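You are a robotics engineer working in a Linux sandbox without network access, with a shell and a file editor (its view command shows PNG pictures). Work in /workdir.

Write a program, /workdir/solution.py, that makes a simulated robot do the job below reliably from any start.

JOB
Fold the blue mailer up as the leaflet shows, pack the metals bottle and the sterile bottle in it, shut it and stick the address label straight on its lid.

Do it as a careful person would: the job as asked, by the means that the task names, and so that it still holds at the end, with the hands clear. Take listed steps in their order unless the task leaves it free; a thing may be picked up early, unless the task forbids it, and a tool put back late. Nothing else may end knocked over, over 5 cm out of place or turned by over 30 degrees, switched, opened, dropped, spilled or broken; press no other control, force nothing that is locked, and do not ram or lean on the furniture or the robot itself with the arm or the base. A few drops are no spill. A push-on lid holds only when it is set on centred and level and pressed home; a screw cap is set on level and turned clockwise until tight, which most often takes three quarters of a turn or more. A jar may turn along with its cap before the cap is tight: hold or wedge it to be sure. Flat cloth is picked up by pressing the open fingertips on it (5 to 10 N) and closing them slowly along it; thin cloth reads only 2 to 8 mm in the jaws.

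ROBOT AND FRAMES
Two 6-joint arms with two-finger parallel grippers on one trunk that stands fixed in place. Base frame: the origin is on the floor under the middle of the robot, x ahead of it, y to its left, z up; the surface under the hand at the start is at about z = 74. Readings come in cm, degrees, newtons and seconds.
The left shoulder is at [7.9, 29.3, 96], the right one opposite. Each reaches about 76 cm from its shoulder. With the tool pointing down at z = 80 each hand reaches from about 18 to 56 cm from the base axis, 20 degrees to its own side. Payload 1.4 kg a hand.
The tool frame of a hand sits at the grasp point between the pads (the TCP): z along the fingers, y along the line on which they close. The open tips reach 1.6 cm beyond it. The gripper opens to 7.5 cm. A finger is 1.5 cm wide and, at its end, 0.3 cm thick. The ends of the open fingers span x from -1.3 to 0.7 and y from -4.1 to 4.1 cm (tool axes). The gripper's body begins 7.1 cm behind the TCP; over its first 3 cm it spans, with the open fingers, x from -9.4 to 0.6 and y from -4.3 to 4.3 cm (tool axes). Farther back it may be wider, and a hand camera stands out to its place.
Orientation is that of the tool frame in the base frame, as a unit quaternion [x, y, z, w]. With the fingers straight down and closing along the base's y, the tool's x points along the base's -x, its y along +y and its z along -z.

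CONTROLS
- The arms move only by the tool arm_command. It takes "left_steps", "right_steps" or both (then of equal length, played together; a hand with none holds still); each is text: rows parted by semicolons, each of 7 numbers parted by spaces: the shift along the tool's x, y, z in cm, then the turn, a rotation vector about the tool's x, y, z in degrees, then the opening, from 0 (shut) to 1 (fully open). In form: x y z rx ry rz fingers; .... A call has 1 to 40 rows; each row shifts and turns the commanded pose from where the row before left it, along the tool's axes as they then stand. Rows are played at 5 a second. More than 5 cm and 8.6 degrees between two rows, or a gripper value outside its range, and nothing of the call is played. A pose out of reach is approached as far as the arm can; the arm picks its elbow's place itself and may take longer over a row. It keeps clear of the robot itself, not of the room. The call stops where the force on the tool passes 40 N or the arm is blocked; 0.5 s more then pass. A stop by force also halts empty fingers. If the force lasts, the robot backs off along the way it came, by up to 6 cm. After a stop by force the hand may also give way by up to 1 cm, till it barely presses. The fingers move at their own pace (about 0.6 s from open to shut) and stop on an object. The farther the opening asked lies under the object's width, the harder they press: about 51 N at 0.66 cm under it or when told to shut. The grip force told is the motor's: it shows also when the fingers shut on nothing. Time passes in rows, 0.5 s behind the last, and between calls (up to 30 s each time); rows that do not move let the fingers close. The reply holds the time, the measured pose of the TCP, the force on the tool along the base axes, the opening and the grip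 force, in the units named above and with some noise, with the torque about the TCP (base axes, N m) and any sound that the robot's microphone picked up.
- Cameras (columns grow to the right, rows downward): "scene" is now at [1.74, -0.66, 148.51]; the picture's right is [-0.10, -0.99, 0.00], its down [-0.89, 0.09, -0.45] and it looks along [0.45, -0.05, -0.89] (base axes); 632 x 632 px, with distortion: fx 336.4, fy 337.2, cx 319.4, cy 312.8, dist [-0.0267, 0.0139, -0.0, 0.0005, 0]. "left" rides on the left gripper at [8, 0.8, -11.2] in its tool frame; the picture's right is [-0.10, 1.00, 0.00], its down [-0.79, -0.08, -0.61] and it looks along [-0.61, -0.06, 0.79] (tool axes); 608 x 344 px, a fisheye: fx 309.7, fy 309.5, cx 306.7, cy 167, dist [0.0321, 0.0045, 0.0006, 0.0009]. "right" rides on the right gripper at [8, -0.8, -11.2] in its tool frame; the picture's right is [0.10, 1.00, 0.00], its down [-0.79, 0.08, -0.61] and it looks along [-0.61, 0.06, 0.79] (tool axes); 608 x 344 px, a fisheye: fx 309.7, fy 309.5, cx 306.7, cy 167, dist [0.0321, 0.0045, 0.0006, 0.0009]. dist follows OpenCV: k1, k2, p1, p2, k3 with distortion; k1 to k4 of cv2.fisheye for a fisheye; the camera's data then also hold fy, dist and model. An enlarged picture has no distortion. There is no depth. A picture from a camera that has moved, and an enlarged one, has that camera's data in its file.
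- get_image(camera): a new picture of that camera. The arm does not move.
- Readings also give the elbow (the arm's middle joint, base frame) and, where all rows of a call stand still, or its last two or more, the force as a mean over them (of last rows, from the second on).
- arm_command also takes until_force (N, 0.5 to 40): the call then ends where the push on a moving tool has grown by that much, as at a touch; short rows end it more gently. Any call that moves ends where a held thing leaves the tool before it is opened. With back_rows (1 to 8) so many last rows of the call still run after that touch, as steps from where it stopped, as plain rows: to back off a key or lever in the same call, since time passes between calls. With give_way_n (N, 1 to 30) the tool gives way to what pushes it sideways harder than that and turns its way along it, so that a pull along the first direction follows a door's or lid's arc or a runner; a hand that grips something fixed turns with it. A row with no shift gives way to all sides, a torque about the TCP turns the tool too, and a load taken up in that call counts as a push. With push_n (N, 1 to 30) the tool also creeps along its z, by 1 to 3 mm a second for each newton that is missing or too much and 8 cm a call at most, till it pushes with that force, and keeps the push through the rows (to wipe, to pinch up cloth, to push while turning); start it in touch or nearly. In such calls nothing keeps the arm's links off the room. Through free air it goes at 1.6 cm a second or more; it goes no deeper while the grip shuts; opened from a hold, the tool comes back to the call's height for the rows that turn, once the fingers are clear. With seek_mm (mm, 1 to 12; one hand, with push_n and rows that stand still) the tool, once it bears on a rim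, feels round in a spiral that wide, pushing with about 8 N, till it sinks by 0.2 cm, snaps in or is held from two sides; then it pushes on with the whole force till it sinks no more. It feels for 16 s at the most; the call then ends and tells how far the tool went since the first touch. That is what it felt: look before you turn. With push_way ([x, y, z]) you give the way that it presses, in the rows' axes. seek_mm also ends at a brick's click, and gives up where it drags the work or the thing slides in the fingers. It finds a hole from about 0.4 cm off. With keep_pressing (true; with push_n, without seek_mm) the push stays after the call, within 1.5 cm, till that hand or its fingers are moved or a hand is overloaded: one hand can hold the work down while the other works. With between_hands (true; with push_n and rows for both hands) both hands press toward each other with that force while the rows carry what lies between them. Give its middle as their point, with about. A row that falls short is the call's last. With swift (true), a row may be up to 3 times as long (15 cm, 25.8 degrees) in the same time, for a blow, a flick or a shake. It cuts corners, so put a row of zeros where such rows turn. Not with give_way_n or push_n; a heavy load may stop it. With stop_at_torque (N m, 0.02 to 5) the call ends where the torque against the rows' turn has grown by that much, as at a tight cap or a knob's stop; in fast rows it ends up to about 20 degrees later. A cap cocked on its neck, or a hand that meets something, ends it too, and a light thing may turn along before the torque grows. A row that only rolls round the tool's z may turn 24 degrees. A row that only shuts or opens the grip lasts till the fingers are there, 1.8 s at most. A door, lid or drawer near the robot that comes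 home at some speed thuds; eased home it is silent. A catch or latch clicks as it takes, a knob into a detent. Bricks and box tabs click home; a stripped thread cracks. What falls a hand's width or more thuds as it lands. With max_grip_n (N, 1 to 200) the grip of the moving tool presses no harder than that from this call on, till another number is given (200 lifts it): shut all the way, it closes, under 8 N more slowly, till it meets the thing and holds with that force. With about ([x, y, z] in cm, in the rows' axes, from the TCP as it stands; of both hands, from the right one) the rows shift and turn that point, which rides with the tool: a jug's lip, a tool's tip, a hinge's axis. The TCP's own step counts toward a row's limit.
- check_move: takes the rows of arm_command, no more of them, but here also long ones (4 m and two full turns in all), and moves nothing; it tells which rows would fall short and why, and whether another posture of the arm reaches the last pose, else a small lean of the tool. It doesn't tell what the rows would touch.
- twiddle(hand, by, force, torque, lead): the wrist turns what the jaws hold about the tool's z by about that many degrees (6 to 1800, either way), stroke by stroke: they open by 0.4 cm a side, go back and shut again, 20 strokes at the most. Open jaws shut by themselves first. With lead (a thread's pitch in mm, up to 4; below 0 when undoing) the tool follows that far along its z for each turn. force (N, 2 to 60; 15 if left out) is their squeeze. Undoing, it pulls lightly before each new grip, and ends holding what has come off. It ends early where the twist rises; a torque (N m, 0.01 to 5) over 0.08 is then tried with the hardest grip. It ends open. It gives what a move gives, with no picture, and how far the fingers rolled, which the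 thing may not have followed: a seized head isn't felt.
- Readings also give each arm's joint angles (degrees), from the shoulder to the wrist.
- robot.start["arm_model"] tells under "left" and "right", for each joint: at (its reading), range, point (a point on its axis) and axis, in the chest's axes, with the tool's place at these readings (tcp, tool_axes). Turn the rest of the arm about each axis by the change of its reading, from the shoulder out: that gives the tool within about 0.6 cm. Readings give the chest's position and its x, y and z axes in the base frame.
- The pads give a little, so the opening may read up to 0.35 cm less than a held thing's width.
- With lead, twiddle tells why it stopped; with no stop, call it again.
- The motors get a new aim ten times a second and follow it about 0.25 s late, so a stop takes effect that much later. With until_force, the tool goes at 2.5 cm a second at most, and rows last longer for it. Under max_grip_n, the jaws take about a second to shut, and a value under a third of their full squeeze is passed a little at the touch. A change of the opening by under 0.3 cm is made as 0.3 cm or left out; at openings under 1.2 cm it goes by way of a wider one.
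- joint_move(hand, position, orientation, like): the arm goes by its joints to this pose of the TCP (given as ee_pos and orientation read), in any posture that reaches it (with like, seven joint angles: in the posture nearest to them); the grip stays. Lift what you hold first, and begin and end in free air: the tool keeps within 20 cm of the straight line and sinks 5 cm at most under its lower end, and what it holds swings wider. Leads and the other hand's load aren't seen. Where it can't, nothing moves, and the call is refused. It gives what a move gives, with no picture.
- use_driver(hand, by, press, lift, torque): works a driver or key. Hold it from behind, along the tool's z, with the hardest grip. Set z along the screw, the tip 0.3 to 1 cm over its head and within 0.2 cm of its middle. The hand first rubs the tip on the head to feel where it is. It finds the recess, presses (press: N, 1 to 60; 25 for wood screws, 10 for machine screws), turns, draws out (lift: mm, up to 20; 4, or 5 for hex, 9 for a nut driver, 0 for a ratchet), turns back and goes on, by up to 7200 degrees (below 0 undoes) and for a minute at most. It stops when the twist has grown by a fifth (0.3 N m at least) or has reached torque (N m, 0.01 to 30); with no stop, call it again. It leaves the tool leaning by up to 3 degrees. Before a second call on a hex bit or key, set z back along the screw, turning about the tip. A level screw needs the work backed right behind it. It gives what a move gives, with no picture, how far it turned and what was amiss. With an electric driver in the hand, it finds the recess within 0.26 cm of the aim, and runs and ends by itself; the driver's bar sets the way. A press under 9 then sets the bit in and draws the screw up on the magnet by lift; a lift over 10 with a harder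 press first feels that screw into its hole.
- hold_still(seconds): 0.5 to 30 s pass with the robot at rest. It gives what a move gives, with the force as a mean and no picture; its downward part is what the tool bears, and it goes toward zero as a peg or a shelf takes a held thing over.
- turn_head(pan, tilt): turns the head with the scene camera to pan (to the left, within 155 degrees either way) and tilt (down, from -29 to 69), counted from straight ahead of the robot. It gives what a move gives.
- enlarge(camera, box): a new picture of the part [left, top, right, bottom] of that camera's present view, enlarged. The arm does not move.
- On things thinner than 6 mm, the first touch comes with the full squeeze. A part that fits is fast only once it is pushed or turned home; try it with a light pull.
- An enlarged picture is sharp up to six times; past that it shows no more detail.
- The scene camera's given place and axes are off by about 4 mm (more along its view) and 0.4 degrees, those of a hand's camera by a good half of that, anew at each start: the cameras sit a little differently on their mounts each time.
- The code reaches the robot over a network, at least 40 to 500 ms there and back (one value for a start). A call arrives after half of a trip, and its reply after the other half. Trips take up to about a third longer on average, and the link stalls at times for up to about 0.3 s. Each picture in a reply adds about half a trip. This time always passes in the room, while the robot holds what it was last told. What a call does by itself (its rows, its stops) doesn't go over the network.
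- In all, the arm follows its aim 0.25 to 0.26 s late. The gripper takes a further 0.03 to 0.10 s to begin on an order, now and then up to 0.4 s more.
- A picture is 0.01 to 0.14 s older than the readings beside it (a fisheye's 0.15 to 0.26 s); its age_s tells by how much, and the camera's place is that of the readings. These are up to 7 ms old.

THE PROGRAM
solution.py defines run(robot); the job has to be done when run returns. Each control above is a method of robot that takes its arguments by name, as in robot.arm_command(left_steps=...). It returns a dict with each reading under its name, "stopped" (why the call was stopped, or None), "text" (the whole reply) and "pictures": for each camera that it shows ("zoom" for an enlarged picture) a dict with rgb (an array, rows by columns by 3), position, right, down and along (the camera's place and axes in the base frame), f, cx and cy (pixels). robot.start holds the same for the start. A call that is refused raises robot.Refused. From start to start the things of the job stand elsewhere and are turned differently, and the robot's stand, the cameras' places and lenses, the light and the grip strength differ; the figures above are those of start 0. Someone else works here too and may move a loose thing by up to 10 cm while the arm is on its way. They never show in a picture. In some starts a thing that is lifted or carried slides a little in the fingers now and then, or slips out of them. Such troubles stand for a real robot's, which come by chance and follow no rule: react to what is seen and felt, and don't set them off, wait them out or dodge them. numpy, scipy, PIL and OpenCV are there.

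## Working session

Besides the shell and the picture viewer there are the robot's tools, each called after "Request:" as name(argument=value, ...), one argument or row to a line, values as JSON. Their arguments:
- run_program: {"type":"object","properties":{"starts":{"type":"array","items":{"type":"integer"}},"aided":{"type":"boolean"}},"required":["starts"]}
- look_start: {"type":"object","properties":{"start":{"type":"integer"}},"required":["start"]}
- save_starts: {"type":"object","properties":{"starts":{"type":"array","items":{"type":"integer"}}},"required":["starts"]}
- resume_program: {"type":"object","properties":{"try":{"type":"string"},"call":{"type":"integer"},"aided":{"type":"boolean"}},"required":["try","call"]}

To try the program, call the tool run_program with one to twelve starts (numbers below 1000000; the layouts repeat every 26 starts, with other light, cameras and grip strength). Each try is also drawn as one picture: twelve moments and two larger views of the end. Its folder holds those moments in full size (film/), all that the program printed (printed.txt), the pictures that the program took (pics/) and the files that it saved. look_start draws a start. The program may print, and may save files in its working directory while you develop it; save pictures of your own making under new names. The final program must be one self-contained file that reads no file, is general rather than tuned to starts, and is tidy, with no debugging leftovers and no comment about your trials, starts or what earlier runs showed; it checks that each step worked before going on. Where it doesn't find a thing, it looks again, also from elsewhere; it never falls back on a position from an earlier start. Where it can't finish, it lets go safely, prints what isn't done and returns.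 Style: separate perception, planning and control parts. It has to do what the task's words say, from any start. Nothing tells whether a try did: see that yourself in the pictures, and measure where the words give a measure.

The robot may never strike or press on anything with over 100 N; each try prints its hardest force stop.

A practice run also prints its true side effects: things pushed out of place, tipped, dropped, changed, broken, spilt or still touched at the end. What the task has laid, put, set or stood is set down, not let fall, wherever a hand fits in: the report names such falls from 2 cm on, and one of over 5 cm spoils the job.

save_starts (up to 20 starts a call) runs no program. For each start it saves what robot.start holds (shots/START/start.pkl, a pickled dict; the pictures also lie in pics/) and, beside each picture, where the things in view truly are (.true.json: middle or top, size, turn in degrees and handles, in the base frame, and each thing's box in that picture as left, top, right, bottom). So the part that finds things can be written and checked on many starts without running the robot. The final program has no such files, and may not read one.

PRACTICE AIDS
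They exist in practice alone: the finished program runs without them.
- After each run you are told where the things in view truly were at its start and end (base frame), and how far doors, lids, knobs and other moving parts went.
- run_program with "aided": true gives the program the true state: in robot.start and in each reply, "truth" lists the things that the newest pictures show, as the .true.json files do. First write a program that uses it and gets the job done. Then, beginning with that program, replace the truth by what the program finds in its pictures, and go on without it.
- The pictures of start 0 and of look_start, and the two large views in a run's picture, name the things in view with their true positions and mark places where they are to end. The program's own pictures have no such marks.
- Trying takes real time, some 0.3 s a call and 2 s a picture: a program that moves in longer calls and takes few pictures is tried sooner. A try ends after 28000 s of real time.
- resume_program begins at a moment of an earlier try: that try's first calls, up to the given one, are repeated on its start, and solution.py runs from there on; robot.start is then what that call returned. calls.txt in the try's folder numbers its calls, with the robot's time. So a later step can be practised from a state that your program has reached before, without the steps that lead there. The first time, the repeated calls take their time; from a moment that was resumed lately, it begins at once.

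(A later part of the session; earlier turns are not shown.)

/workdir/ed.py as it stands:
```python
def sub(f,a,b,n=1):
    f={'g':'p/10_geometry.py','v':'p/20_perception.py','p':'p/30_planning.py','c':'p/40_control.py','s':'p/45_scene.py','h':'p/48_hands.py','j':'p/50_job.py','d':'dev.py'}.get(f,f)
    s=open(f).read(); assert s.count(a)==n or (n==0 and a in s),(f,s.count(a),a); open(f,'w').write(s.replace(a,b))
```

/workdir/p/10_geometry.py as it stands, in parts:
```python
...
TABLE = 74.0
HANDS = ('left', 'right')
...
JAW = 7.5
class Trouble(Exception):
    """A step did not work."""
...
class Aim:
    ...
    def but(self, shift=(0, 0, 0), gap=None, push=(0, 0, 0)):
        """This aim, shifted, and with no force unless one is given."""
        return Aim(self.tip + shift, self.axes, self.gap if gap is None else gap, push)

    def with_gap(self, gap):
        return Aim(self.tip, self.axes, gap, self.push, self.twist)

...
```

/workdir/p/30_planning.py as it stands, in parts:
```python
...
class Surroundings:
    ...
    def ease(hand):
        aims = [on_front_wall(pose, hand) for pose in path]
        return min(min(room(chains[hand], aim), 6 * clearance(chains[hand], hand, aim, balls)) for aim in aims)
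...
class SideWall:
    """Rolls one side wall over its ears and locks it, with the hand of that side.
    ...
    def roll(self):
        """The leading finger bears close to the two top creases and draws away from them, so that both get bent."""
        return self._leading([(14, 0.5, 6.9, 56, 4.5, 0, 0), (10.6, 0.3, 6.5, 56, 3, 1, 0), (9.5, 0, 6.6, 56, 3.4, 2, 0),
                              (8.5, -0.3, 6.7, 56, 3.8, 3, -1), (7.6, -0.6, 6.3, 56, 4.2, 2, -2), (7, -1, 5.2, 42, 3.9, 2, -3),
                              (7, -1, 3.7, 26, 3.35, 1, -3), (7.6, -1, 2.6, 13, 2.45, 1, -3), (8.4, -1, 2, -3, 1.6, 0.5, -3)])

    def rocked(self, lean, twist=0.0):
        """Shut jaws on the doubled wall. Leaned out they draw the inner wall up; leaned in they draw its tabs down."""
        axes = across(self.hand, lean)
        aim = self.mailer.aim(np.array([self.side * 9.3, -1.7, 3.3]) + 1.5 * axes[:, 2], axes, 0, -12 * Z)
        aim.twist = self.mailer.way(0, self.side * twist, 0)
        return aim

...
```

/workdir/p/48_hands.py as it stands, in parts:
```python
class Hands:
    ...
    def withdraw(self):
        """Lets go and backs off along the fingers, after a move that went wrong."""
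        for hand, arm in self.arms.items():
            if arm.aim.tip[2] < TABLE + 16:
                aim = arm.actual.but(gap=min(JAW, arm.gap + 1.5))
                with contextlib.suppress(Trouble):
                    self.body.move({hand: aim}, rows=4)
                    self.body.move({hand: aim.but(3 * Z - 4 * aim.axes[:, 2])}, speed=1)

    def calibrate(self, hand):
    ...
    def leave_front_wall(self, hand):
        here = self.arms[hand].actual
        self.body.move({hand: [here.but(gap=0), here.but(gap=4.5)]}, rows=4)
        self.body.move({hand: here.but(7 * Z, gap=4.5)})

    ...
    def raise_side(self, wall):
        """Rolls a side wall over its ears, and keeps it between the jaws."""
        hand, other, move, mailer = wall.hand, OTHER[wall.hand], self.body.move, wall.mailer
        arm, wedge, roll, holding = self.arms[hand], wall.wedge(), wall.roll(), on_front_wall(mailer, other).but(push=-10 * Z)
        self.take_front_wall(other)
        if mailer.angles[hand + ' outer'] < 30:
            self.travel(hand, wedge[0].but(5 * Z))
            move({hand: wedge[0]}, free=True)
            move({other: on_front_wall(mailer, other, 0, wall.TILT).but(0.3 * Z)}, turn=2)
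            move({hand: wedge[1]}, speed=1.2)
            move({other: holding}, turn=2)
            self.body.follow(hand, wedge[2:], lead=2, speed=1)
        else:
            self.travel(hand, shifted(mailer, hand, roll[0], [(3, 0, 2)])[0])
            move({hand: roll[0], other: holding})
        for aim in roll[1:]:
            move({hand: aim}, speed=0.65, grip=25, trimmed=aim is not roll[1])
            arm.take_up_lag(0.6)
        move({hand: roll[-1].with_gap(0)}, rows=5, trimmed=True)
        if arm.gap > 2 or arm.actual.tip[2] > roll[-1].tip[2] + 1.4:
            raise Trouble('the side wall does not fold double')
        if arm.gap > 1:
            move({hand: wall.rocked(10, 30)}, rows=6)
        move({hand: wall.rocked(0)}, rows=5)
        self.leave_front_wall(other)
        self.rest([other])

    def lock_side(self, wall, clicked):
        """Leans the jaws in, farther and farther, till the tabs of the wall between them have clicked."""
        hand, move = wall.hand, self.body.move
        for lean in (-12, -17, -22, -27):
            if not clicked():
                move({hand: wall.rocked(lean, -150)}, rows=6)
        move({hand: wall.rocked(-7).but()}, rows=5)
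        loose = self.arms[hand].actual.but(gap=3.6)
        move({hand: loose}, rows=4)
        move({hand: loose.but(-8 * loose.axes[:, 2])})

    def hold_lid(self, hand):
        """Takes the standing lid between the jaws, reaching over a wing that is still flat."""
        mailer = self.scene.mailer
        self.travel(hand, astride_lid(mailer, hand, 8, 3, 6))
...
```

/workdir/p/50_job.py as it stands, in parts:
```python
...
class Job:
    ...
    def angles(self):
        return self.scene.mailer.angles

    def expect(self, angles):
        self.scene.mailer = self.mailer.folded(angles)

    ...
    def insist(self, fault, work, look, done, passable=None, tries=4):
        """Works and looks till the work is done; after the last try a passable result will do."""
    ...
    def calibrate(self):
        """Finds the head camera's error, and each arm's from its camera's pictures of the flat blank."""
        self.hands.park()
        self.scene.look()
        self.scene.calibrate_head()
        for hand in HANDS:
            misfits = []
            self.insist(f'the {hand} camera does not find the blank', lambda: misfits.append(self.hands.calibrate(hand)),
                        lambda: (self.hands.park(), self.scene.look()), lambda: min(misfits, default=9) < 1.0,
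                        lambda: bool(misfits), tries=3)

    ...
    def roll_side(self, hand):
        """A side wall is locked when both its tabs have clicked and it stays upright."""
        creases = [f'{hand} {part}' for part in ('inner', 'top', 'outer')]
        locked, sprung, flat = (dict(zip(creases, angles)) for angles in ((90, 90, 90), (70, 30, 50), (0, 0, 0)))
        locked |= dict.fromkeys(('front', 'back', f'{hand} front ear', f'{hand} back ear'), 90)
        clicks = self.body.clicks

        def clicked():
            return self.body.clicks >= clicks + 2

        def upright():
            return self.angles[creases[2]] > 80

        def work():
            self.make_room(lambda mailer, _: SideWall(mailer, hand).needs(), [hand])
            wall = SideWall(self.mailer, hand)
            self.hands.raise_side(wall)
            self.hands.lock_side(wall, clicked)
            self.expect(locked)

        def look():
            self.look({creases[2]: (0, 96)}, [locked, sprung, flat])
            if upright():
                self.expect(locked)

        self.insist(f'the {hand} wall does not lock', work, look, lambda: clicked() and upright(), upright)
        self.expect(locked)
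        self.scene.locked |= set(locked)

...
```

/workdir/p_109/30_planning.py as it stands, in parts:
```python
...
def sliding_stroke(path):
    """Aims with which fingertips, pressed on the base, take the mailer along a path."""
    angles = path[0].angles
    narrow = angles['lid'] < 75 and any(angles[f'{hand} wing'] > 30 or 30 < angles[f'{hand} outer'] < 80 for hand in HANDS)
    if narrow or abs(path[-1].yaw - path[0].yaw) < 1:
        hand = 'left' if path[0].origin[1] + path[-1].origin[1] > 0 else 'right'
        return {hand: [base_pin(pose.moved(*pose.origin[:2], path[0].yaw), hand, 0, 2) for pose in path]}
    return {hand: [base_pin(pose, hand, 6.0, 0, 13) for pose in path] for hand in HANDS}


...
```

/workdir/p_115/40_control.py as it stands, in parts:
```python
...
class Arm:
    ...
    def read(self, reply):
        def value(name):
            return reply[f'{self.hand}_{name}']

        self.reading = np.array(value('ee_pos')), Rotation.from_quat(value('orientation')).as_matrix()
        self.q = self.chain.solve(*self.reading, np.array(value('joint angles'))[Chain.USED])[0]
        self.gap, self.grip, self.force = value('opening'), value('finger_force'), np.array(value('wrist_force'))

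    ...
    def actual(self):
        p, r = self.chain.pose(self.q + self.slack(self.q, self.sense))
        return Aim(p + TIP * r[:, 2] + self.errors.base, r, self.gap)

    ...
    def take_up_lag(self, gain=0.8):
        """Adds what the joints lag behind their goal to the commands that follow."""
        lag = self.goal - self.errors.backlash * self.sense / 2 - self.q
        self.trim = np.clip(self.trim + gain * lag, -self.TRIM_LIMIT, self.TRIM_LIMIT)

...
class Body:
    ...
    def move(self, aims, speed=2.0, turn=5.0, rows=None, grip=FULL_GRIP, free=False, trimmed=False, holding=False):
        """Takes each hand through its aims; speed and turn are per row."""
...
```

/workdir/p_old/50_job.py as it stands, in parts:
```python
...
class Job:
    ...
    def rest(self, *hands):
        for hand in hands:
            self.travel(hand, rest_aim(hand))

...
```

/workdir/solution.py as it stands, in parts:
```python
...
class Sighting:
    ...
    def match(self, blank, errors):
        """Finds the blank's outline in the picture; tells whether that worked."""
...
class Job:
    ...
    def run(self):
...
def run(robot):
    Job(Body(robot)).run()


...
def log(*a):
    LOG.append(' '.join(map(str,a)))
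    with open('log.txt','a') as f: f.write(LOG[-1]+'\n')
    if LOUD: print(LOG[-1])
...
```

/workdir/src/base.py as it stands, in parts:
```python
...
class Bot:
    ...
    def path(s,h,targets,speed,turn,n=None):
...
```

```bash
cd /workdir && cat ed.py m.py r.sh; nproc; sed -n 1,330p p/30_planning.py
```

```text
def sub(f,a,b,n=1):
    f={'g':'p/10_geometry.py','v':'p/20_perception.py','p':'p/30_planning.py','c':'p/40_control.py','s':'p/45_scene.py','h':'p/48_hands.py','j':'p/50_job.py','d':'dev.py'}.get(f,f)
    s=open(f).read(); assert s.count(a)==n or (n==0 and a in s),(f,s.count(a),a); open(f,'w').write(s.replace(a,b))
#!/usr/bin/env python3
# m.py 'run:call:first:last[:python]' ...   one solution.py for several resume points, told apart by the robot's time
import sys,glob,json,re,subprocess
out='SPECS=[]\n'
for i,spec in enumerate(sys.argv[1:]):
    run,call,first,last,*code=spec.split(':',4); call=int(call)
    d=sorted(glob.glob(f'runs/{run}')+glob.glob(f'runs/{run}_*'))[0]
    S=json.load(open(f'{d}/state{call:04d}.json'))
    t=[float(l.split()[1]) for l in open(d+'/calls.txt') if l.split()[0]==str(call)][0]
    out+=f'def spec{i}(j,b):\n    global LOUD,DETAIL,LIMIT\n    {(code or ["pass"])[0]}\n    j.play({first},{last})\nSPECS.append(({t},{S!r},spec{i}))\n'
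out+='''def run(robot):
    t,S,f=min(SPECS,key=lambda s:abs(s[0]-robot.start['time']))
    j=begin(robot,S); j.body.n0=j.body.n
    try: f(j,j.body)
    except Limit: print('LIMIT #%d'%j.body.n)
'''
open('exp/_r.py','w').write(out); subprocess.run(['./b.sh','exp/_r.py'])
#!/bin/bash
# r.sh first last [run call] [python lines run before play]
S=None; [ -n "$3" ] && S=$(sed 's/null/None/g' $(ls -d runs/$3*|head -1)/state$(printf %04d $4).json)
printf 'S=%s\ndef run(robot):\n    global LOUD,DETAIL\n    j=begin(robot,S); b=j.body\n    %s\n    j.play(%s,%s)\n' "$S" "${5:-pass}" $1 $2 > exp/_r.py; ./b.sh exp/_r.py
2


# ======================================================================================================
# Planning
# ======================================================================================================

def standoff(axes, normal):
    """How far the middle of shut fingertips is from a plane that their corner touches."""
    return 0.6 * abs(axes[:, 0] @ normal) + 0.22 * abs(axes[:, 1] @ normal)


def across(hand, inward, forward=28.0):
    """Tool axes with the jaws' faces parallel to the side creases, leaning back from the lid."""
    return rot(Y, SIDE[hand] * inward) @ attitude(hand, 0, forward)


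def by_finger(frame, place, axes, gap, toward, push=(0, 0, 0)):
    """An aim that puts one of the two fingertips, the one that lies farther along toward, at a place."""
    spread = axes[:, 1] * np.sign(axes[:, 1] @ toward)
    return frame.aim(place - spread * gap / 2, axes, gap, push)


def shifted(frame, hand, aim, shifts):
    """The aim at some shifts (u, v, w), with u counted toward the hand's own side."""
    return [aim.but(frame.way(SIDE[hand] * u, v, w)) for u, v, w in shifts]


def rest_aim(hand, mailer):
    """A place beside and above the mailer where a hand waits."""
    return Frame(39, mailer.origin[1], FACING).aim((SIDE[hand] * 26, -6, 17), attitude(hand, 20, 10, 30))


def park_aim(hand, out=0.0):
    """A place where a hand hides nothing in the middle of the table from the head camera."""
    return Frame(25, 0, FACING).aim((SIDE[hand] * (40 + out), 0, 24 + out / 2), attitude(hand), JAW)


def sighting_aims(chain, hand, blank, balls):
    """Places over the blank, with attitudes like those of the work, from which the hand camera sees its outline."""
    keys = [(12, -5, 8, 40, 30, 35), (5, -6, 7, 28, 24, 88), (3, -1, 8, 10, 0, 90), (8, 4, 9, 0, -5, 15), (-6, 0, 8, 10, 28, 0),
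            (4, 0, 7, 0, 30, -10), (10, 0, 7, 62, 20, 0), (8, 9, 8, 55, -8, 0), (10, 5, 8, 45, 40, -45)]
    frame = Frame(max(38.5, blank.origin[0]), blank.origin[1], FACING)
    for u, v, w, *lean in keys:
        aims = (within_reach(chain, frame.aim((SIDE[hand] * u, v, w + rise), attitude(hand, *lean), JAW)) for rise in (0, 3, 6))
        yield from itertools.islice((aim for aim in aims if clearance(chain, hand, aim, balls) > 3.5), 1)


# ---- Reach and room ----

HAND_CORNERS = np.array([(x, y, z) for x in (-9.4, 0.6) for y in (-4.5, 4.5) for z in (-8.7, -12)] + [(8, 0, -12.8)])
SPARE = 5.0


def room(chain, aim):
    """By how many degrees the arm keeps from its limits at an aim; under SPARE where the hand would meet the trunk."""
    corners = aim.tip + HAND_CORNERS @ aim.axes.T
    from_trunk = np.maximum(corners[:, 0] - 21, corners[:, 2] - 89).min()
    return min(SPARE + 4 * from_trunk, chain.closed_form(aim.tcp, aim.axes)[1])


LEANS = sorted([(pitch, 0, 0) for pitch in range(-24, 49, 2)]
               + [lean for lean in itertools.product((-16, -8, 0, 8, 16, 24), (-12, -6, 0, 6, 12), (-10, -5, 0, 5, 10)) if any(lean[1:])],
               key=lambda lean: np.linalg.norm(np.multiply(lean, (1, 1.3, 1.3))))


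def within_reach(chain, aim):
    """The aim, leaned about the fingertips as little as keeps the arm from its limits."""
    pitch = unit(np.cross(aim.tip - chain.points[0], Z))
    about = np.column_stack([pitch, np.cross(Z, pitch), Z])
    for lean in LEANS:
        leaned = Aim(aim.tip, turn_of(about @ lean) @ aim.axes, aim.gap, aim.push, aim.twist)
        if room(chain, leaned) >= SPARE:
            return leaned
    raise Trouble(f'{aim.tip.round()} is out of reach')


def swing(chain, start, end):
    """Aims along a straight line on which the tool turns as it would in a move by the joints."""
    a, b = (chain.closed_form(aim.tcp, aim.axes)[0] for aim in (start, end))
    count = int(max(np.abs(b - a)[3:].max() / 15, np.linalg.norm(end.tip - start.tip) / 3.4)) + 1
    straight = np.abs(b - a)[3:].max() < 50
    between = [start.toward(end, part) if straight else
               Aim(start.tip + part * (end.tip - start.tip), chain.pose(a + part * (b - a))[1], start.toward(end, part).gap)
               for part in np.arange(1, count) / count]
    return between + [end]


def arm_balls(chain, aim, hand):
    """Balls (x, y, z, radius) that cover the forearm, the wrist, the gripper's motor and its camera."""
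    _, _, joints, axes = chain.links(chain.closed_form(aim.tcp, aim.axes)[0])
    camera = np.array([8, -0.8 * SIDE[hand], -12.8])
    on_tool = [(-4.4, 0, -14, 3.6), (-4.4, 0, -16.6, 3.6), (-4.4, 0, -19, 3.6), (*camera, 2.1), (5, 0, -13.9, 1), (2, 0, -15, 1)]
    balls = [(*(aim.tip + aim.axes @ ball[:3]), ball[3]) for ball in np.array(on_tool)]
    wrist = np.array(balls[1][:3])
    out = axes[4] * np.sign(np.cross(axes[4], wrist - joints[3]) @ np.cross(Z, wrist - joints[0]))
    balls += [(*(wrist + out * length), 3.4) for length in (2.7, 5.5)]
    balls += [(*(wrist + part * (joints[3] - wrist)), 3.6) for part in (0.33, 0.67, 1)]
    return np.array(balls + [(*(joints[3] + part * (joints[2] - joints[3])), 4) for part in np.arange(1, 9) / 8])


def gripper_points(aim):
    outline = [(x, y * (4.5 if depth > 8 else aim.gap / 2 + 0.25 * depth), -depth)
               for depth in (0, 3, 6, 8.7, 12) for y in (-1, 1) for x in np.linspace(0.6, max(-9.4, -0.6 - 0.93 * depth), 3)]
    return aim.tip + np.array(outline) @ aim.axes.T


def clearance(chain, hand, aim, balls):
    """How far a hand and its forearm keep from some balls."""
    if not len(balls):
        return np.inf
    points, radii = balls[:, :3], balls[:, 3]
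    x, y, z = ((points - aim.tip) @ aim.axes).T
    half_width = np.minimum(4.5, aim.gap / 2 + np.maximum(0.22 - 0.177 * z, -0.41 - 0.387 * z) + 4.5 * (z < -8.7))
    gripper = np.max([x - 0.6, (0.93 * z - 0.6 - x) * 0.73, -9.4 - x, abs(y) - half_width, z, -12 - z], 0)
    arm = arm_balls(chain, aim, hand)
    return min((gripper - radii).min(), (cdist(arm[:, :3], points) - radii - arm[:, 3:]).min())


def distance(points, balls):
    return (cdist(points, balls[:, :3]) - balls[:, 3]).min(initial=np.inf)


def bottle_balls(bottle):
    return bottle.balls(grid([0], (-1.8, 0, 1.8), [1.5]), 2.1)


def card_balls(mailer, above=0.0):
    points = mailer.cloud()
    points = points[points[:, 2] >= TABLE + above]
    return np.c_[points, np.zeros(len(points))]


class Bench:
    """The table's near edge, and what stands on the table besides the mailer."""

    def __init__(self):
        self.edge, self.leaflet, self.feeder, self.bottles = 20.0, np.zeros((0, 3)), None, {}

    def fixed(self):
        """Balls that cover the things which have to stay where they are."""
        balls = [np.c_[self.leaflet + (1.2 + 0.3 * w, 0, w), np.full(len(self.leaflet), 1.2)] for w in (0, 4, 8, 12, 16, 20)]
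        if self.feeder is not None:
            balls.append(self.feeder.balls(grid(np.linspace(-4.8, 4.8, 5), np.linspace(-0.2, 9, 5), (0, 3.2, 6.3)), 1.4))
        return np.vstack(balls)

    def loose(self, without=None):
        return np.vstack([np.zeros((0, 4))] + [bottle_balls(bottle) for name, bottle in self.bottles.items() if name != without])

    def balls(self, without=None):
        return np.vstack([self.fixed(), self.loose(without)])


class Surroundings:
    """What one arm has to keep clear of: the table, the other arm and some balls."""

    def __init__(self, chain, hand, other_chain, other_aim, balls):
        self.chain, self.hand = chain, hand
        gripper = gripper_points(other_aim)
        self.balls = np.vstack([balls, np.c_[gripper, np.zeros(len(gripper))],
                                arm_balls(other_chain, other_aim, OTHER[hand]) + (0, 0, 0, 2)])

    def clearance(self, aim):
        if room(self.chain, aim) < 0:
            return -5.0
        arm = arm_balls(self.chain, aim, self.hand)
        lowest = min((arm[:, 2] - arm[:, 3]).min(), gripper_points(aim)[:, 2].min())
        return min(lowest - TABLE, clearance(self.chain, self.hand, aim, self.balls))

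    def route(self, start, end, wanted=2.5):
        """Aims for a short way from start to end that keeps clear; near its ends it only has to gain room."""
        side, chain = SIDE[self.hand], self.chain
        shifts = np.array([(0, 0, 0), (0, 0, 6), (0, -5, 6), (7, 0, 4), (7, -5, 8), (0, -8, 11), (0, 0, 14), (13, -5, 12),
                           (13, 3, 6), (6, -8, 18)]) * (side, 1, 1) @ rot(Z, -90).T
        limits = [(aim.tip, min(wanted, self.clearance(aim)) - 0.3) for aim in (start, end)]

        def lack(aims):
            worst = 0.0
            for aim in aims:
                need = min(wanted, *(least + 0.2 * np.linalg.norm(aim.tip - tip) for tip, least in limits))
                worst = max(worst, need - self.clearance(aim))
            return worst

        def stations(aim):
            found = []
            for shift in [*shifts, -8 * aim.axes[:, 2]]:
                try:
                    station = within_reach(chain, aim.but(shift))
                except Trouble:
                    continue
                found.append((station, lack(swing(chain, aim, station)), np.linalg.norm(shift)))
            return found

        pairs = sorted(itertools.product(stations(start), stations(end)),
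                       key=lambda pair: 30 * max(pair[0][1], pair[1][1]) + pair[0][2] + pair[1][2]
                       + np.linalg.norm(pair[0][0].tip - pair[1][0].tip))
        best = (np.inf, None)
        for (a, lack_a, _), (b, lack_b, _) in pairs:
            if max(lack_a, lack_b) < best[0]:
                middle = swing(chain, a, b)
                worst = max(lack_a, lack_b, lack(middle))
                if worst < best[0]:
                    best = (worst, [a, *middle, end])
                if worst <= 0:
                    break
        return best[1], best[0]


def best_place(chains, mailer, bench, needs, from_edge=6.0):
    """Where the mailer is best moved to for a step, and what that costs; needs holds each hand's aims in that step."""
    card, fixed, loose = mailer.cloud()[::3], bench.fixed(), bench.loose()

    def shift_cost(shift):
        ahead = mailer.origin[0] + shift[0] - bench.edge
        return ((4 + 0.2 * np.linalg.norm(shift)) * shift.any() + 30 * max(0, from_edge - ahead) + 1.5 * max(0, 8 - ahead)
                + 10 * max(0, 1.5 - distance(card + shift, fixed)) + 3 * (distance(card + shift, loose) < 1.5))

    def cost(shift, total, limit):
        for hand, aims in needs.items():
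            aims = [aim.but(shift, push=aim.push) for aim in aims]
            total += max(0, 9 - min(room(chains[hand], aim) for aim in aims)) ** 2 / 10
            total += sum(max(0, -aim.push[2] - chains[hand].most_press(aim)) for aim in aims if aim.push[2] < -15)
            if total < limit:
                total += 6 * max(0, 2 - min(clearance(chains[hand], hand, aim, fixed) for aim in aims)) ** 1.5
        return total

    shifts = np.vstack([np.zeros(3), grid(np.arange(30, 50), np.arange(-14, 23, 2), [TABLE]) - mailer.origin])
    least, best = np.inf, None
    for first, shift in sorted(((shift_cost(shift), shift) for shift in shifts), key=lambda pair: pair[0]):
        total = cost(shift, first, least) if first < least else first
        if total < least:
            least, best = total, shift
    return mailer.moved(*(mailer.origin + best)[:2], mailer.yaw), least


# ---- Sliding the mailer ----

MIDDLE = np.array([0, 4.0, 0])
PRESS_SPOTS = np.array([spot for spot in grid(np.arange(-18, 19, 3), np.arange(-8, 25, 3))
                        if (panel_at(spot + grid((-1.4, 0, 1.4), (-1.4, 0, 1.4))) >= 0).all()])


def in_the_way(chains, bottle, card, needs):
    """Whether a bottle is too near to some points of card, or to the aims that the hands need."""
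    balls = bottle_balls(bottle)
    return distance(card, balls) < 1.0 or any(clearance(chains[hand], hand, aim, balls) < 1.5
                                              for hand, aims in needs.items() for aim in aims)


def dragging(aims, press):
    """Aims for fingertips that press on card and drag it along, with the force that this takes."""
    return [aim.but(push=0.5 * press * (aim.tip - before.tip) / max(0.3, np.linalg.norm(aim.tip - before.tip)) - press * Z)
            for before, aim in zip(aims, aims[1:])]


def straight_path(start, middle, turn):
    """Poses of the mailer on a straight slide that takes its middle to a point and turns it about that."""
    first = start.world(MIDDLE)
    count = int(max(np.linalg.norm(middle - first) / 2, abs(turn) / 8)) + 1
    return [start.moved(*(first + part * (middle - first) - rot(Z, start.yaw + part * turn) @ MIDDLE)[:2], start.yaw + part * turn)
            for part in np.linspace(0, 1, count + 1)]


def turning_path(start, goal, bench):
    """Poses of the flat blank on a short way to a goal that keeps it on the table and clear of what stands there."""
    rim = np.c_[np.vstack([points[::4] for points in SCATTER.values()]), np.zeros(sum(len(p[::4]) for p in SCATTER.values()))]
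    fixed, loose = bench.fixed(), bench.loose()
    fixed = fixed[fixed[:, 2] < TABLE + 1]
    end, turn = goal.world(MIDDLE), wrap(goal.yaw - start.yaw)
    turns = [turn] + [turn - np.copysign(360, turn)] * bool(abs(turn) > 110)
    paths = [straight_path(start, end, turn) for turn in turns]
    for turn, via, share in itertools.product(turns, grid(range(34, 55, 4), range(-6, 23, 4), [TABLE]), (0, 0.5, 1)):
        first = straight_path(start, via, share * turn)
        paths.append(first + straight_path(first[-1], end, (1 - share) * turn)[1:])

    def cost(path):
        cards = [pose.world(rim) for pose in path]
        return len(path) + 3 * (distance(np.vstack(cards[::2]), loose) < 1.5) + sum(
            3 * max(0, 1.5 - distance(card, fixed)) + 2 * max(0, bench.edge + 10 - pose.world(MIDDLE)[0])
            for pose, card in zip(path, cards))

    least, best = np.inf, None
    for path in sorted(paths, key=len):
        total = cost(path) if len(path) < least else np.inf
        if total < least:
            least, best = total, path
    return best


def turning_stroke(chains, path, bench):
    """Aims with which a fingertip of each hand, pressed on the flat blank, takes it farthest along a path."""
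    places = np.array([pose.world(np.c_[PRESS_SPOTS, np.full(len(PRESS_SPOTS), CARD + 0.35)]) for pose in path])
    axes, fixed = {hand: rot(Z, FACING) @ attitude(hand, 22, 15, 60) for hand in HANDS}, bench.fixed()

    def steps(hand, tips):
        def fits(aim):
            return (aim.tip[0] > bench.edge + 1.5 and room(chains[hand], aim) > 8
                    and clearance(chains[hand], hand, aim, fixed) > 1)
        return len(list(itertools.takewhile(fits, (Aim(tip, axes[hand], 0) for tip in tips))))

    left, right = (np.array([steps(hand, tips) for tips in places.transpose(1, 0, 2)]) for hand in HANDS)
    abreast = np.cumprod(places[:, :, None, 1] - places[:, None, :, 1] > 12, axis=0).sum(0)
    span = cdist(PRESS_SPOTS, PRESS_SPOTS)
    counts = np.minimum(np.minimum(left[:, None], right), abreast) * (span > 17)
    pair = np.unravel_index((counts - abs(span - 24) / 20).argmax(), counts.shape)
    if counts[pair] < 2:
        raise Trouble('the hands cannot get at the blank to turn it')
    return {hand: [Aim(tip, axes[hand], 0) for tip in places[:counts[pair], spot]] for hand, spot in zip(HANDS, pair)}


PIN_APPROACH = [(0, -3, 10), (0, -0.5, 4), (0, 0, 1)]
OPEN_APPROACH = [(4, -1, 11), (0, 0, 1)]


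def base_pin(mailer, hand, out=4.6, gap=5.5, lean=0.0):
    """Fingertips standing on the base, clear of raised walls; on the lid if that is shut."""
    axes = across(hand, lean)
    height = LID_TOP if mailer.angles['lid'] > 75 else CARD
    return mailer.aim((SIDE[hand] * out, -0.5, height + standoff(axes, Z)), axes, gap)


def on_front_wall(mailer, hand, gap=0.0, tilt=0.0):
    """Jaws astride the front wall; a tilt lifts the mailer's far end, about the crease on the hand's own side."""
    pivot, turn = SIDE[hand] * 9.58 * X, rot(Y, SIDE[hand] * tilt)
    return mailer.aim(pivot + turn @ ((SIDE[hand] * 4.5, -5.3, 2.7) - pivot), turn @ attitude(hand, 28, 0, 90), gap)


def towing_hand(chains, path, balls):
    """The hand that best takes the mailer along a path by its front wall."""
    def ease(hand):
        aims = [on_front_wall(pose, hand) for pose in path]
```

```bash
cd /workdir && sed -n 330,483p p/30_planning.py; cat p/45_scene.py
```

```text
        aims = [on_front_wall(pose, hand) for pose in path]
        return min(min(room(chains[hand], aim), 6 * clearance(chains[hand], hand, aim, balls)) for aim in aims)
    return max(HANDS, key=ease)


def sliding_stroke(path):
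    """Aims with which fingertips, pressed on the base or on the shut lid, take the mailer along a path."""
    if abs(path[-1].yaw - path[0].yaw) < 1:
        hand = 'left' if path[0].origin[1] + path[-1].origin[1] > 0 else 'right'
        return {hand: [base_pin(pose.moved(*pose.origin[:2], path[0].yaw), hand, 0, 2) for pose in path]}
    return {hand: [base_pin(pose, hand, 6.0, 0, 13) for pose in path] for hand in HANDS}


def flat_pin(u, v, gap, lean, heading=0.0):
    """Gives the function that stands two fingertips on a flat panel; u is counted toward the hand's own side."""
    def pin(mailer, hand):
        axes = rot(Z, -SIDE[hand] * heading) @ attitude(hand, lean, 0, 90)
        return mailer.aim((SIDE[hand] * u, v, CARD + standoff(axes, Z)), axes, gap)
    return pin


# ---- Folding ----

def rest_after(angle):
    """The angle to which a crease springs back after it was bent so far."""
    return max(0.0, 0.55 * angle - 3.7)


SHUT_FINGERS = np.array([(x, side * (0.22 + 0.177 * depth), -depth) for depth in np.arange(0, 3.01, 0.05)
                         for x in (0.6, -0.6 - 0.93 * depth) for side in (-1, 1)])


def behind_panel(state, name, spot, axes):
    """Where shut fingertips are, level with a flat spot of a panel, when the fingers touch it from outside."""
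    _, _, away, outline = PANELS[name]
    turn = state.frame(name)[0]
    points = SHUT_FINGERS @ axes.T @ turn
    under = points[:, :2] @ away <= max(0.1, *(np.array(outline) - spot) @ away)
    return state.on(name, *spot, -CARD / 2 - points[under, 2].max())


def crease_stiffness(name):
    """N cm for each degree; it goes with the crease's length."""
    _, crease, away, outline = PANELS[name]
    points = np.array(outline)
    on_crease = points[np.abs((points - crease) @ away) < 0.05]
    return 0.013 * np.ptp(on_crease @ (away[1], away[0]))


@dataclasses.dataclass
class Fold:
    """How shut fingers push a panel round its crease while the other hand, at its pin, holds the mailer down.

    Each key holds the panel's angle, the flat place (u, v) that is touched, and the tool's attitude. Before and after
    are shifts from the first and the last aim. Each u is counted toward the pushing hand's own side.
    """

    panel: str
    keys: list
    before: list
    after: list
    pin: object = base_pin
    force: float = 24
    lead: int = 3
    speed: float = 1.2

    def name(self, hand):
        return self.panel if self.panel in PANELS else f'{hand} {self.panel}'

    def in_reach(self, chain, mailer, hand):
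        """This fold, with the least change of each key's attitude that keeps the arm from its limits."""
        changes = sorted(itertools.product((0, -8, 8, -16), range(-15, 31, 5), (0, -15, 15)),
                         key=lambda change: np.linalg.norm(np.multiply(change, (1, 1, 0.6))))
        name, keys = self.name(hand), []
        for angle, u, v, *lean in self.keys:
            place = mailer.folded({name: angle}).on(name, SIDE[hand] * u, v, -0.6)
            change = max(changes, key=lambda c: min(8, room(chain, mailer.aim(place, attitude(hand, *np.add(lean, c))))))
            keys.append((angle, u, v, *np.add(lean, change)))
        return dataclasses.replace(self, keys=keys)

    def aims(self, mailer, hand):
        """Aims that lead to the panel, push it round, let it come back gently, and lead away."""
        name, keys = self.name(hand), np.array(self.keys, float)
        _, crease, away, _ = PANELS[name]
        now, last = mailer.angles[name], keys[-1, 0]

        def aim(angle, strain, binding=0.0):
            u, v, *lean = [np.interp(angle, keys[:, 0], column) for column in keys[:, 1:].T]
            state, axes, spot = mailer.folded({name: angle}), attitude(hand, *lean), np.array([SIDE[hand] * u, v])
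            place = behind_panel(state, name, spot, axes)
            place[2] = max(place[2], standoff(axes, Z) + 0.35)
            torque = crease_stiffness(name) * max(0, strain) + binding * (name in ('front', 'back'))
            return mailer.aim(place, axes, 0, torque / ((spot - crease) @ away) * state.normal(name))

        rest = max(rest_after(last), now)
        forth = [aim(a, min(a - now, a - rest_after(a)), np.interp(a, (126, 148), (0, 18)))
                 for a in np.r_[np.arange(min(keys[0, 0], now - 3), last - 2, 6), last]]
        back = [aim(a, 0.7 * (a - rest)) for a in np.arange(last - 6, min(rest - 8, last - 7), -6)]
        return shifted(mailer, hand, forth[0], self.before), forth, back, shifted(mailer, hand, back[-1], self.after)

    def needs(self, mailer, hand):
        before, forth, _, after = self.aims(mailer.resting_on('base'), hand)
        return {hand: [before[-1], *forth[::5], forth[-1], after[-1]],
                OTHER[hand]: [self.pin(mailer, OTHER[hand]).but(push=-self.force * Z)]}


BACK_UP = Fold('back', [(8, 11.3, 16, 55, 15, 0), (30, 10, 15.5, 55, 10, 0), (50, 8, 14.5, 55, 0, 0), (80, 7, 12, 58, -10, 0),
                        (108, 6.5, 10.5, 55, -10, 0)],
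               [(4, 0, 8), (4, 0, 0)], [(2, 1, -0.5), (10, 1, 0)], flat_pin(1, -2.3, 4.5, 38, 20), 20, 2, 1)
FRONT_OVER = Fold('front', [(8, 5.5, -10.1, 20, 25, 90), (45, 5.5, -9.6, 25, 25, 90), (72, 5.5, -9.2, 30, 24, 88),
                            (96, 5.5, -8.5, 32, 18, 85), (130, 5.5, -8.5, 35, 5, 80), (164, 5.5, -8.9, 35, 0, 75)],
                  [(0, -1.8, 9), (0, -1.8, 1), (0, -1.8, 0)], [(0, -1.5, 0), (3, -1.5, 8)], flat_pin(3, 2.2, 4, 35), 20, 2, 0.8)
BACK_OVER = Fold('back', [(44, 7.5, 14.5, 55, 0, 0), (80, 6.5, 13, 58, -10, 0), (110, 6.5, 11.5, 55, -10, 0),
                          (134, 6.5, 9.6, 50, -10, 0), (154, 6.5, 9.2, 45, -10, 0)],
                 [(8, 0, 8), (8, 0, 0)], [(2, 1, 0), (11, 1, 3)], flat_pin(16.2, 0, 7.5, 38), 30, 2, 1)
BACK_EAR = Fold('back ear', [(-38, 13.4, 7.2, 50, 10, 0), (0, 13, 7.2, 50, 5, 0), (35, 13, 7.2, 50, 5, -15),
                             (70, 13, 7.2, 50, 20, -30), (105, 13, 7.2, 50, 40, -45), (150, 13, 7.2, 42, 50, -60)],
                [(7, 0, 10), (4, 0, 2)], [(3, 0, 2), (8, 0, 9)])
FRONT_EAR = Fold('front ear', [(-50, 13, -7.4, 20, 25, 50), (0, 13, -7.4, 25, 30, 45), (35, 13, -7.4, 32, 32, 45),
                               (70, 13, -7.4, 40, 30, 35), (105, 13, -7.4, 45, 22, 40), (150, 13, -7.5, 46, 8, 58)],
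                 [(0, -3, 10), (-0.5, -2.2, 0.5)], [(3, 0, 2), (8, 0, 9)])
TUCK = Fold('tuck', [(-30, 3.5, 23.7, 55, -10, 0), (40, 3.5, 23.7, 55, -10, 0), (80, 3.5, 23.5, 52, -5, 0), (110, 3.5, 23.2, 48, 5, 0)],
            [(4, 2, 5), (0, 0, 0)], [(4, 1, 5)], lead=4)


FRONT_ON_TABLE = 11.9


class Prising:
    """Lifts the edge of a flat flap: one finger stands just behind its crease, the other takes the edge up."""

    def __init__(self, mailer, hand, flap):
        side = SIDE[hand]
        self.mailer, self.hand = mailer, hand
        crease, self.outward, self.width, self.upright, behind, squeeze, self.press, self.grip = {
            'front': ((side * 2.8, -5.3, 0), -Y, 5.0, attitude(hand, 10, 0, 90), 1.4, 0.5, 26, 16),
            'back': ((side * 11.0, 5.3, 0), Y, 4.8, attitude(hand, 0, 0, 90), 1.4, 0.5, 24, 14),
            'back ear': ((side * 9.35, 7.3, 0), side * X, 4.95, attitude(hand, 0, 20, 0), 1.2, 0.7, 20, 12),
        }[flap]
        self.foot = crease - behind * self.outward + Z * (CARD + standoff(self.upright, Z))
        self.span, self.shut = self.width + behind, self.width - squeeze

    def aim(self, tilt, spread=0.0, height=0.0, press=0.0, gap=None, load=0.5):
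        """Spread is the room between the edge and the outer finger; load is that finger's share of the press."""
        lift, span = rot(np.cross(self.outward, Z), tilt), self.span + spread
        aim = self.mailer.aim(self.foot + height * Z + lift @ self.outward * span / 2, lift @ self.upright,
                              span if gap is None else gap, -press * Z)
        aim.twist = np.cross(self.mailer.axes @ lift @ self.outward * span * (load - 0.5), aim.push)
        return aim

    def needs(self, top):
        return {self.hand: [self.aim(-1, 0.6), self.aim(top / 2), self.aim(top)]}




class Scene:
    """What the cameras have told of the mailer and of the things round it."""

    def __init__(self, body):
        self.body, self.mailer, self.bench = body, Mailer(42, 0, FACING), Bench()
        self.other_blue, self.locked = np.zeros((0, 3)), set()

    def finder(self, view):
        return MailerFinder(view, self.other_blue)

    def close_up(self):
        cloud = self.mailer.cloud()
        return self.body.zoom((cloud.min(0) + cloud.max(0)) / 2, 27)

    def look(self, ranges=None, guesses=({},)):
        """Brings the mailer up to date; ranges gives the angles that creases may have, and guesses their likely ones."""
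        finder, guesses = self.finder(self.close_up()), [self.mailer.folded(angles) for angles in guesses]
        if 5 < self.mailer.angles['base'] + self.mailer.angles['back'] < 35:
            guesses = [guess.resting_on(name) for guess in guesses for name in ('base', 'back')]
        self.mailer, overlap = max((finder.fit(guess, ranges or {}, self.locked) for guess in guesses), key=lambda fit: fit[1])
        return overlap

    def is_shut(self):
        return lid_is_down(self.close_up(), self.mailer)

    def label_near(self, guess, height, slope=0.0):
        return fit_label(self.body.zoom(guess.world(height * Z), 12), guess, height, slope)

    def has_moved(self):
        return self.finder(self.close_up()).stray(self.mailer) > 0.1

    def check_unmoved(self):
        if self.has_moved():
            raise Trouble('the mailer is no longer where it was')

    def find(self, view, name):
        """Looks for a thing in a wide view, and then closely at each place where it may be; tells whether it was found."""
        if name == 'mailer':
            self.mailer = self.finder(view).search(self.mailer, 35, 180)
            return self.look() > 0.85
        if name == 'label':
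            fits = (self.label_near(guess, FEEDER_TOP) for guess in spot_labels(view, self.bench.edge))
        else:
            fits = (fit_bottle(self.body.zoom(guess.origin, 12), name, guess) for guess in spot_bottles(view, name))
        found = next(filter(None, itertools.islice(fits, 3)), None)
        if found and name == 'label':
            self.bench.feeder = found
        elif found:
            self.bench.bottles[name] = found
        return bool(found)

    def survey_bench(self, view):
        self.bench.edge = table_edge(view)
        self.bench.leaflet, self.other_blue = find_leaflet(view)

    def calibrate_head(self):
        view = self.close_up()
        self.body.head_error = fit_head(view, self.mailer)
        view.pose = view.corrected(self.body.head_error)
        self.mailer = self.finder(view).refine(self.mailer, {})
```

```bash
cd /workdir && grep -n "class Aim" -A 32 p/10_geometry.py && python3 - <<'E'
exec(open('ed.py').read())
sub('h','''        for aim in roll[1:]:
            move({hand: aim}, speed=0.65, grip=25, trimmed=aim is not roll[1])
            arm.take_up_lag(0.6)
        move({hand: roll[-1].with_gap(0)}, rows=5, trimmed=True)
        if arm.gap > 2 or arm.actual.tip[2] > roll[-1].tip[2] + 1.4:
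            raise Trouble('the side wall does not fold double')
        if arm.gap > 1:
            move({hand: wall.rocked(10, 30)}, rows=6)
        move({hand: wall.rocked(0)}, rows=5)
        self.leave_front_wall(other)
        self.rest([other])
''','''        for aim in roll[1:-1]:
            move({hand: aim}, speed=0.65, grip=25, trimmed=aim is not roll[1])
            arm.take_up_lag(0.6)
        if arm.actual.tip[2] > arm.aim.tip[2] + 1.5:
            raise Trouble('the side wall does not go round')
        self.leave_front_wall(other)
        self.rest([other])
        move({hand: roll[-1]}, speed=0.65, grip=25, trimmed=True)
        move({hand: roll[-1].with_gap(0)}, rows=5, trimmed=True)
        if not 0.3 < arm.gap < 2:
            raise Trouble('the side wall does not fold double')
        if arm.gap > 1:
            move({hand: wall.rocked(10, 30)}, rows=6)
''')
sub('h','''        hand, move = wall.hand, self.body.move
        for lean in (-12, -17, -22, -27):
            if not clicked():
                move({hand: wall.rocked(lean, -150)}, rows=6)
        move({hand: wall.rocked(-7).but()}, rows=5)
        loose = self.arms[hand].actual.but(gap=3.6)
        move({hand: loose}, rows=4)
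        move({hand: loose.but(-8 * loose.axes[:, 2])})
''','''        hand, move = wall.hand, self.body.move
        for fresh_grips in (2, 1, 0):
            move({hand: wall.rocked(0)}, rows=5)
            for lean in (-12, -17, -22, -27, -32):
                if not clicked():
                    move({hand: wall.rocked(lean, -150)}, rows=6)
            loose = self.let_go(hand, 3.4)
            if clicked() or not fresh_grips:
                break
            move({hand: [wall.rocked(0).but(gap=gap) for gap in (2.2, 0)]}, rows=6, grip=25)
        move({hand: loose.but(-8 * loose.axes[:, 2])})
''')
sub('h','''        """Lets go and backs off along the fingers, after a move that went wrong."""
        for hand, arm in self.arms.items():
            if arm.aim.tip[2] < TABLE + 16:
                aim = arm.actual.but(gap=min(JAW, arm.gap + 1.5))
                with contextlib.suppress(Trouble):
                    self.body.move({hand: aim}, rows=4)
                    self.body.move({hand: aim.but(3 * Z - 4 * aim.axes[:, 2])}, speed=1)
''','''        """Stops pushing, lets go and backs off along the fingers, after a move that went wrong."""
        low = {hand: arm.actual.but(gap=arm.aim.gap) for hand, arm in self.arms.items() if arm.aim.tip[2] < TABLE + 16}
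        with contextlib.suppress(Trouble):
            self.body.move(low, rows=4)
        for hand in low:
            with contextlib.suppress(Trouble):
                loose = self.let_go(hand, min(JAW, self.arms[hand].gap + 1.5))
                self.body.move({hand: loose.but(3 * Z - 4 * loose.axes[:, 2])}, speed=1)

    def let_go(self, hand, gap):
        """Opens the jaws at once and then stops pushing; gives the aim at which the hand is left."""
        arm = self.arms[hand]
        arm.aim = arm.aim.with_gap(gap)
        self.body.move({hand: arm.actual.but(gap=gap)}, rows=4)
        return arm.aim
''')
sub('p','''    return max(HANDS, key=ease)
''','''    angles = path[0].angles
    return max(HANDS, key=lambda hand: ease(hand) - 20 * (angles[hand + ' outer'] > 30 and angles[hand + ' top'] < 80))
''')
sub('j','''        for hand in HANDS:
            self.roll_side(hand)
''','''        """A wing that is bent forward only lets the side flap pass while the back wall still leans back."""
        for hand in sorted(HANDS, key=lambda hand: -self.angles[f'{hand} wing']):
            self.roll_side(hand)
''')
sub('j','''            if upright():
                self.expect(locked)

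''','''            if upright() and clicked():
                self.expect(locked)
            elif self.angles[creases[2]] > 30:
                self.expect(dict(zip(creases, (60, 40))))

''')
sub('j','''            self.hands.lock_side(wall, clicked)
            self.expect(locked)
''','''            self.hands.lock_side(wall, clicked)
''')
sub('j','''        clicks = self.body.clicks

        def clicked():
            return self.body.clicks >= clicks + 2
''','''
        def clicked():
            return self.body.clicks >= 2
''')
sub('j','''            wall = SideWall(self.mailer, hand)
''','''            wall, self.body.clicks = SideWall(self.mailer, hand), 0
''')
sub('j','''        self.insist(f'the {hand} wall does not lock', work, look, lambda: clicked() and upright(), upright)
        self.expect(locked)
''','''        self.insist(f'the {hand} wall does not lock', work, look, lambda: clicked() and upright(), tries=5)
''')
E
grep -n "def roll_side(" -A 36 p/50_job.py
```

```text
367:class Aim:
368-    """A place for the point midway between the fingertips, with the tool's axes and the jaws' gap.
369-
370-    The tool is to exert the force push and, about that point, the torque twist (N cm).
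371-    """
372-
373-    def __init__(self, tip, axes, gap=None, push=(0, 0, 0), twist=(0, 0, 0)):
374-        self.tip, self.axes, self.gap = np.asarray(tip, float), axes, gap
375-        self.push, self.twist = np.asarray(push, float), np.asarray(twist, float)
376-
377-    @property
378-    def tcp(self):
379-        return self.tip - TIP * self.axes[:, 2]
380-
381-    def but(self, shift=(0, 0, 0), gap=None, push=(0, 0, 0)):
382-        """This aim, shifted, and with no force unless one is given."""
383-        return Aim(self.tip + shift, self.axes, self.gap if gap is None else gap, push)
384-
385-    def with_gap(self, gap):
386-        return Aim(self.tip, self.axes, gap, self.push, self.twist)
387-
388-    def toward(self, other, part):
389-        def mix(name):
390-            return getattr(self, name) * (1 - part) + getattr(other, name) * part
391-
392-        axes = self.axes @ turn_of(part * rotvec_of(self.axes.T @ other.axes))
393-        return Aim(mix('tip'), axes, mix('gap'), mix('push'), mix('twist'))
245:    def roll_side(self, hand):
246-        """A side wall is locked when both its tabs have clicked and it stays upright."""
247-        creases = [f'{hand} {part}' for part in ('inner', 'top', 'outer')]
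248-        locked, sprung, flat = (dict(zip(creases, angles)) for angles in ((90, 90, 90), (70, 30, 50), (0, 0, 0)))
249-        locked |= dict.fromkeys(('front', 'back', f'{hand} front ear', f'{hand} back ear'), 90)
250-
251-        def clicked():
252-            return self.body.clicks >= 2
253-
254-        def upright():
255-            return self.angles[creases[2]] > 80
256-
257-        def work():
258-            self.make_room(lambda mailer, _: SideWall(mailer, hand).needs(), [hand])
259-            wall, self.body.clicks = SideWall(self.mailer, hand), 0
260-            self.hands.raise_side(wall)
261-            self.hands.lock_side(wall, clicked)
262-
263-        def look():
264-            self.look({creases[2]: (0, 96)}, [locked, sprung, flat])
265-            if upright() and clicked():
266-                self.expect(locked)
267-            elif self.angles[creases[2]] > 30:
268-                self.expect(dict(zip(creases, (60, 40))))
269-
270-        self.insist(f'the {hand} wall does not lock', work, look, lambda: clicked() and upright(), tries=5)
271-        self.scene.locked |= set(locked)
272-
273-    def fold_lid_flaps(self):
274-        wings = {hand: f'{hand} wing' for hand in HANDS}
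275-
276-        def work():
277-            hand = self.make_room(lid_flap_needs)
278-            other, hands = OTHER[hand], self.hands
279-            flat = self.angles[wings[other]] < 30
280-            if flat:
281-                hands.hold_lid(other)
```

```bash
cd /workdir && python3 - <<'E'
exec(open('ed.py').read())
sub('j','''            wall, self.body.clicks = SideWall(self.mailer, hand), 0
''','''            wall = SideWall(self.mailer, hand)
            self.body.clicks *= upright()
''')
E
cat > lg.sh <<'E'
#!/bin/bash
# lg.sh run... : logs, squeezed, without the lines of single calls;  FROM=n starts at stage n
for r in "$@"; do for d in runs/$r*; do echo "--- $d"; sed 's/  */ /g; s/\[ /[/g; s/\. / /g; s/\.\]/]/g; s/-0\b\([^.]\)/0\1/g' $d/log.txt | grep -v "^ [0-9]* [LR|]" | grep -v "^ aim" | sed -n "/^== ${FROM:-}/,\$p" | cut -c1-${W:-150}; done; done
E
cat > dt.sh <<'E'
#!/bin/bash
# dt.sh run_startN from to [creases regex]: the lines of single calls
sed 's/  */ /g; s/\[ /[/g; s/\. / /g; s/\.\]/]/g; s/ \]/]/g; s/-0\b\([^.]\)/0\1/g' runs/$1/log.txt | grep "^ [0-9]* [LR|]" | awk -v a=$2 -v b=$3 '$1>=a && $1<=b' | python3 -c "
import sys,re
keep=re.compile('${4:-XXX}')
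for l in sys.stdin:
    print(' '.join(w for w in l.split() if not re.match(r'\w+=',w) or (keep.match(w) and '?' not in w)))"
E
chmod +x dt.sh
cat > full.sh <<'E'
#!/bin/bash
./r.sh 0 9 "" "" "DETAIL=('raise_side','lock_side','push_round','pinch_wing','hold_lid','let_go_of_wing','let_go_of_lid','shut','carry','take_label','lay_label','rub_label','prise','slide','tow','pin','unpin','withdraw','travel'); j.on=('',)"
E
chmod +x full.sh; ./full.sh; tail -5 solution.py
```

```text
def run(robot):
    global LOUD,DETAIL
    j=begin(robot,S); b=j.body
    DETAIL=('raise_side','lock_side','push_round','pinch_wing','hold_lid','let_go_of_wing','let_go_of_lid','shut','carry','take_label','lay_label','rub_label','prise','slide','tow','pin','unpin','withdraw','travel'); j.on=('',)
    j.play(0,9)
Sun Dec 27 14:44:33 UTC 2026
```

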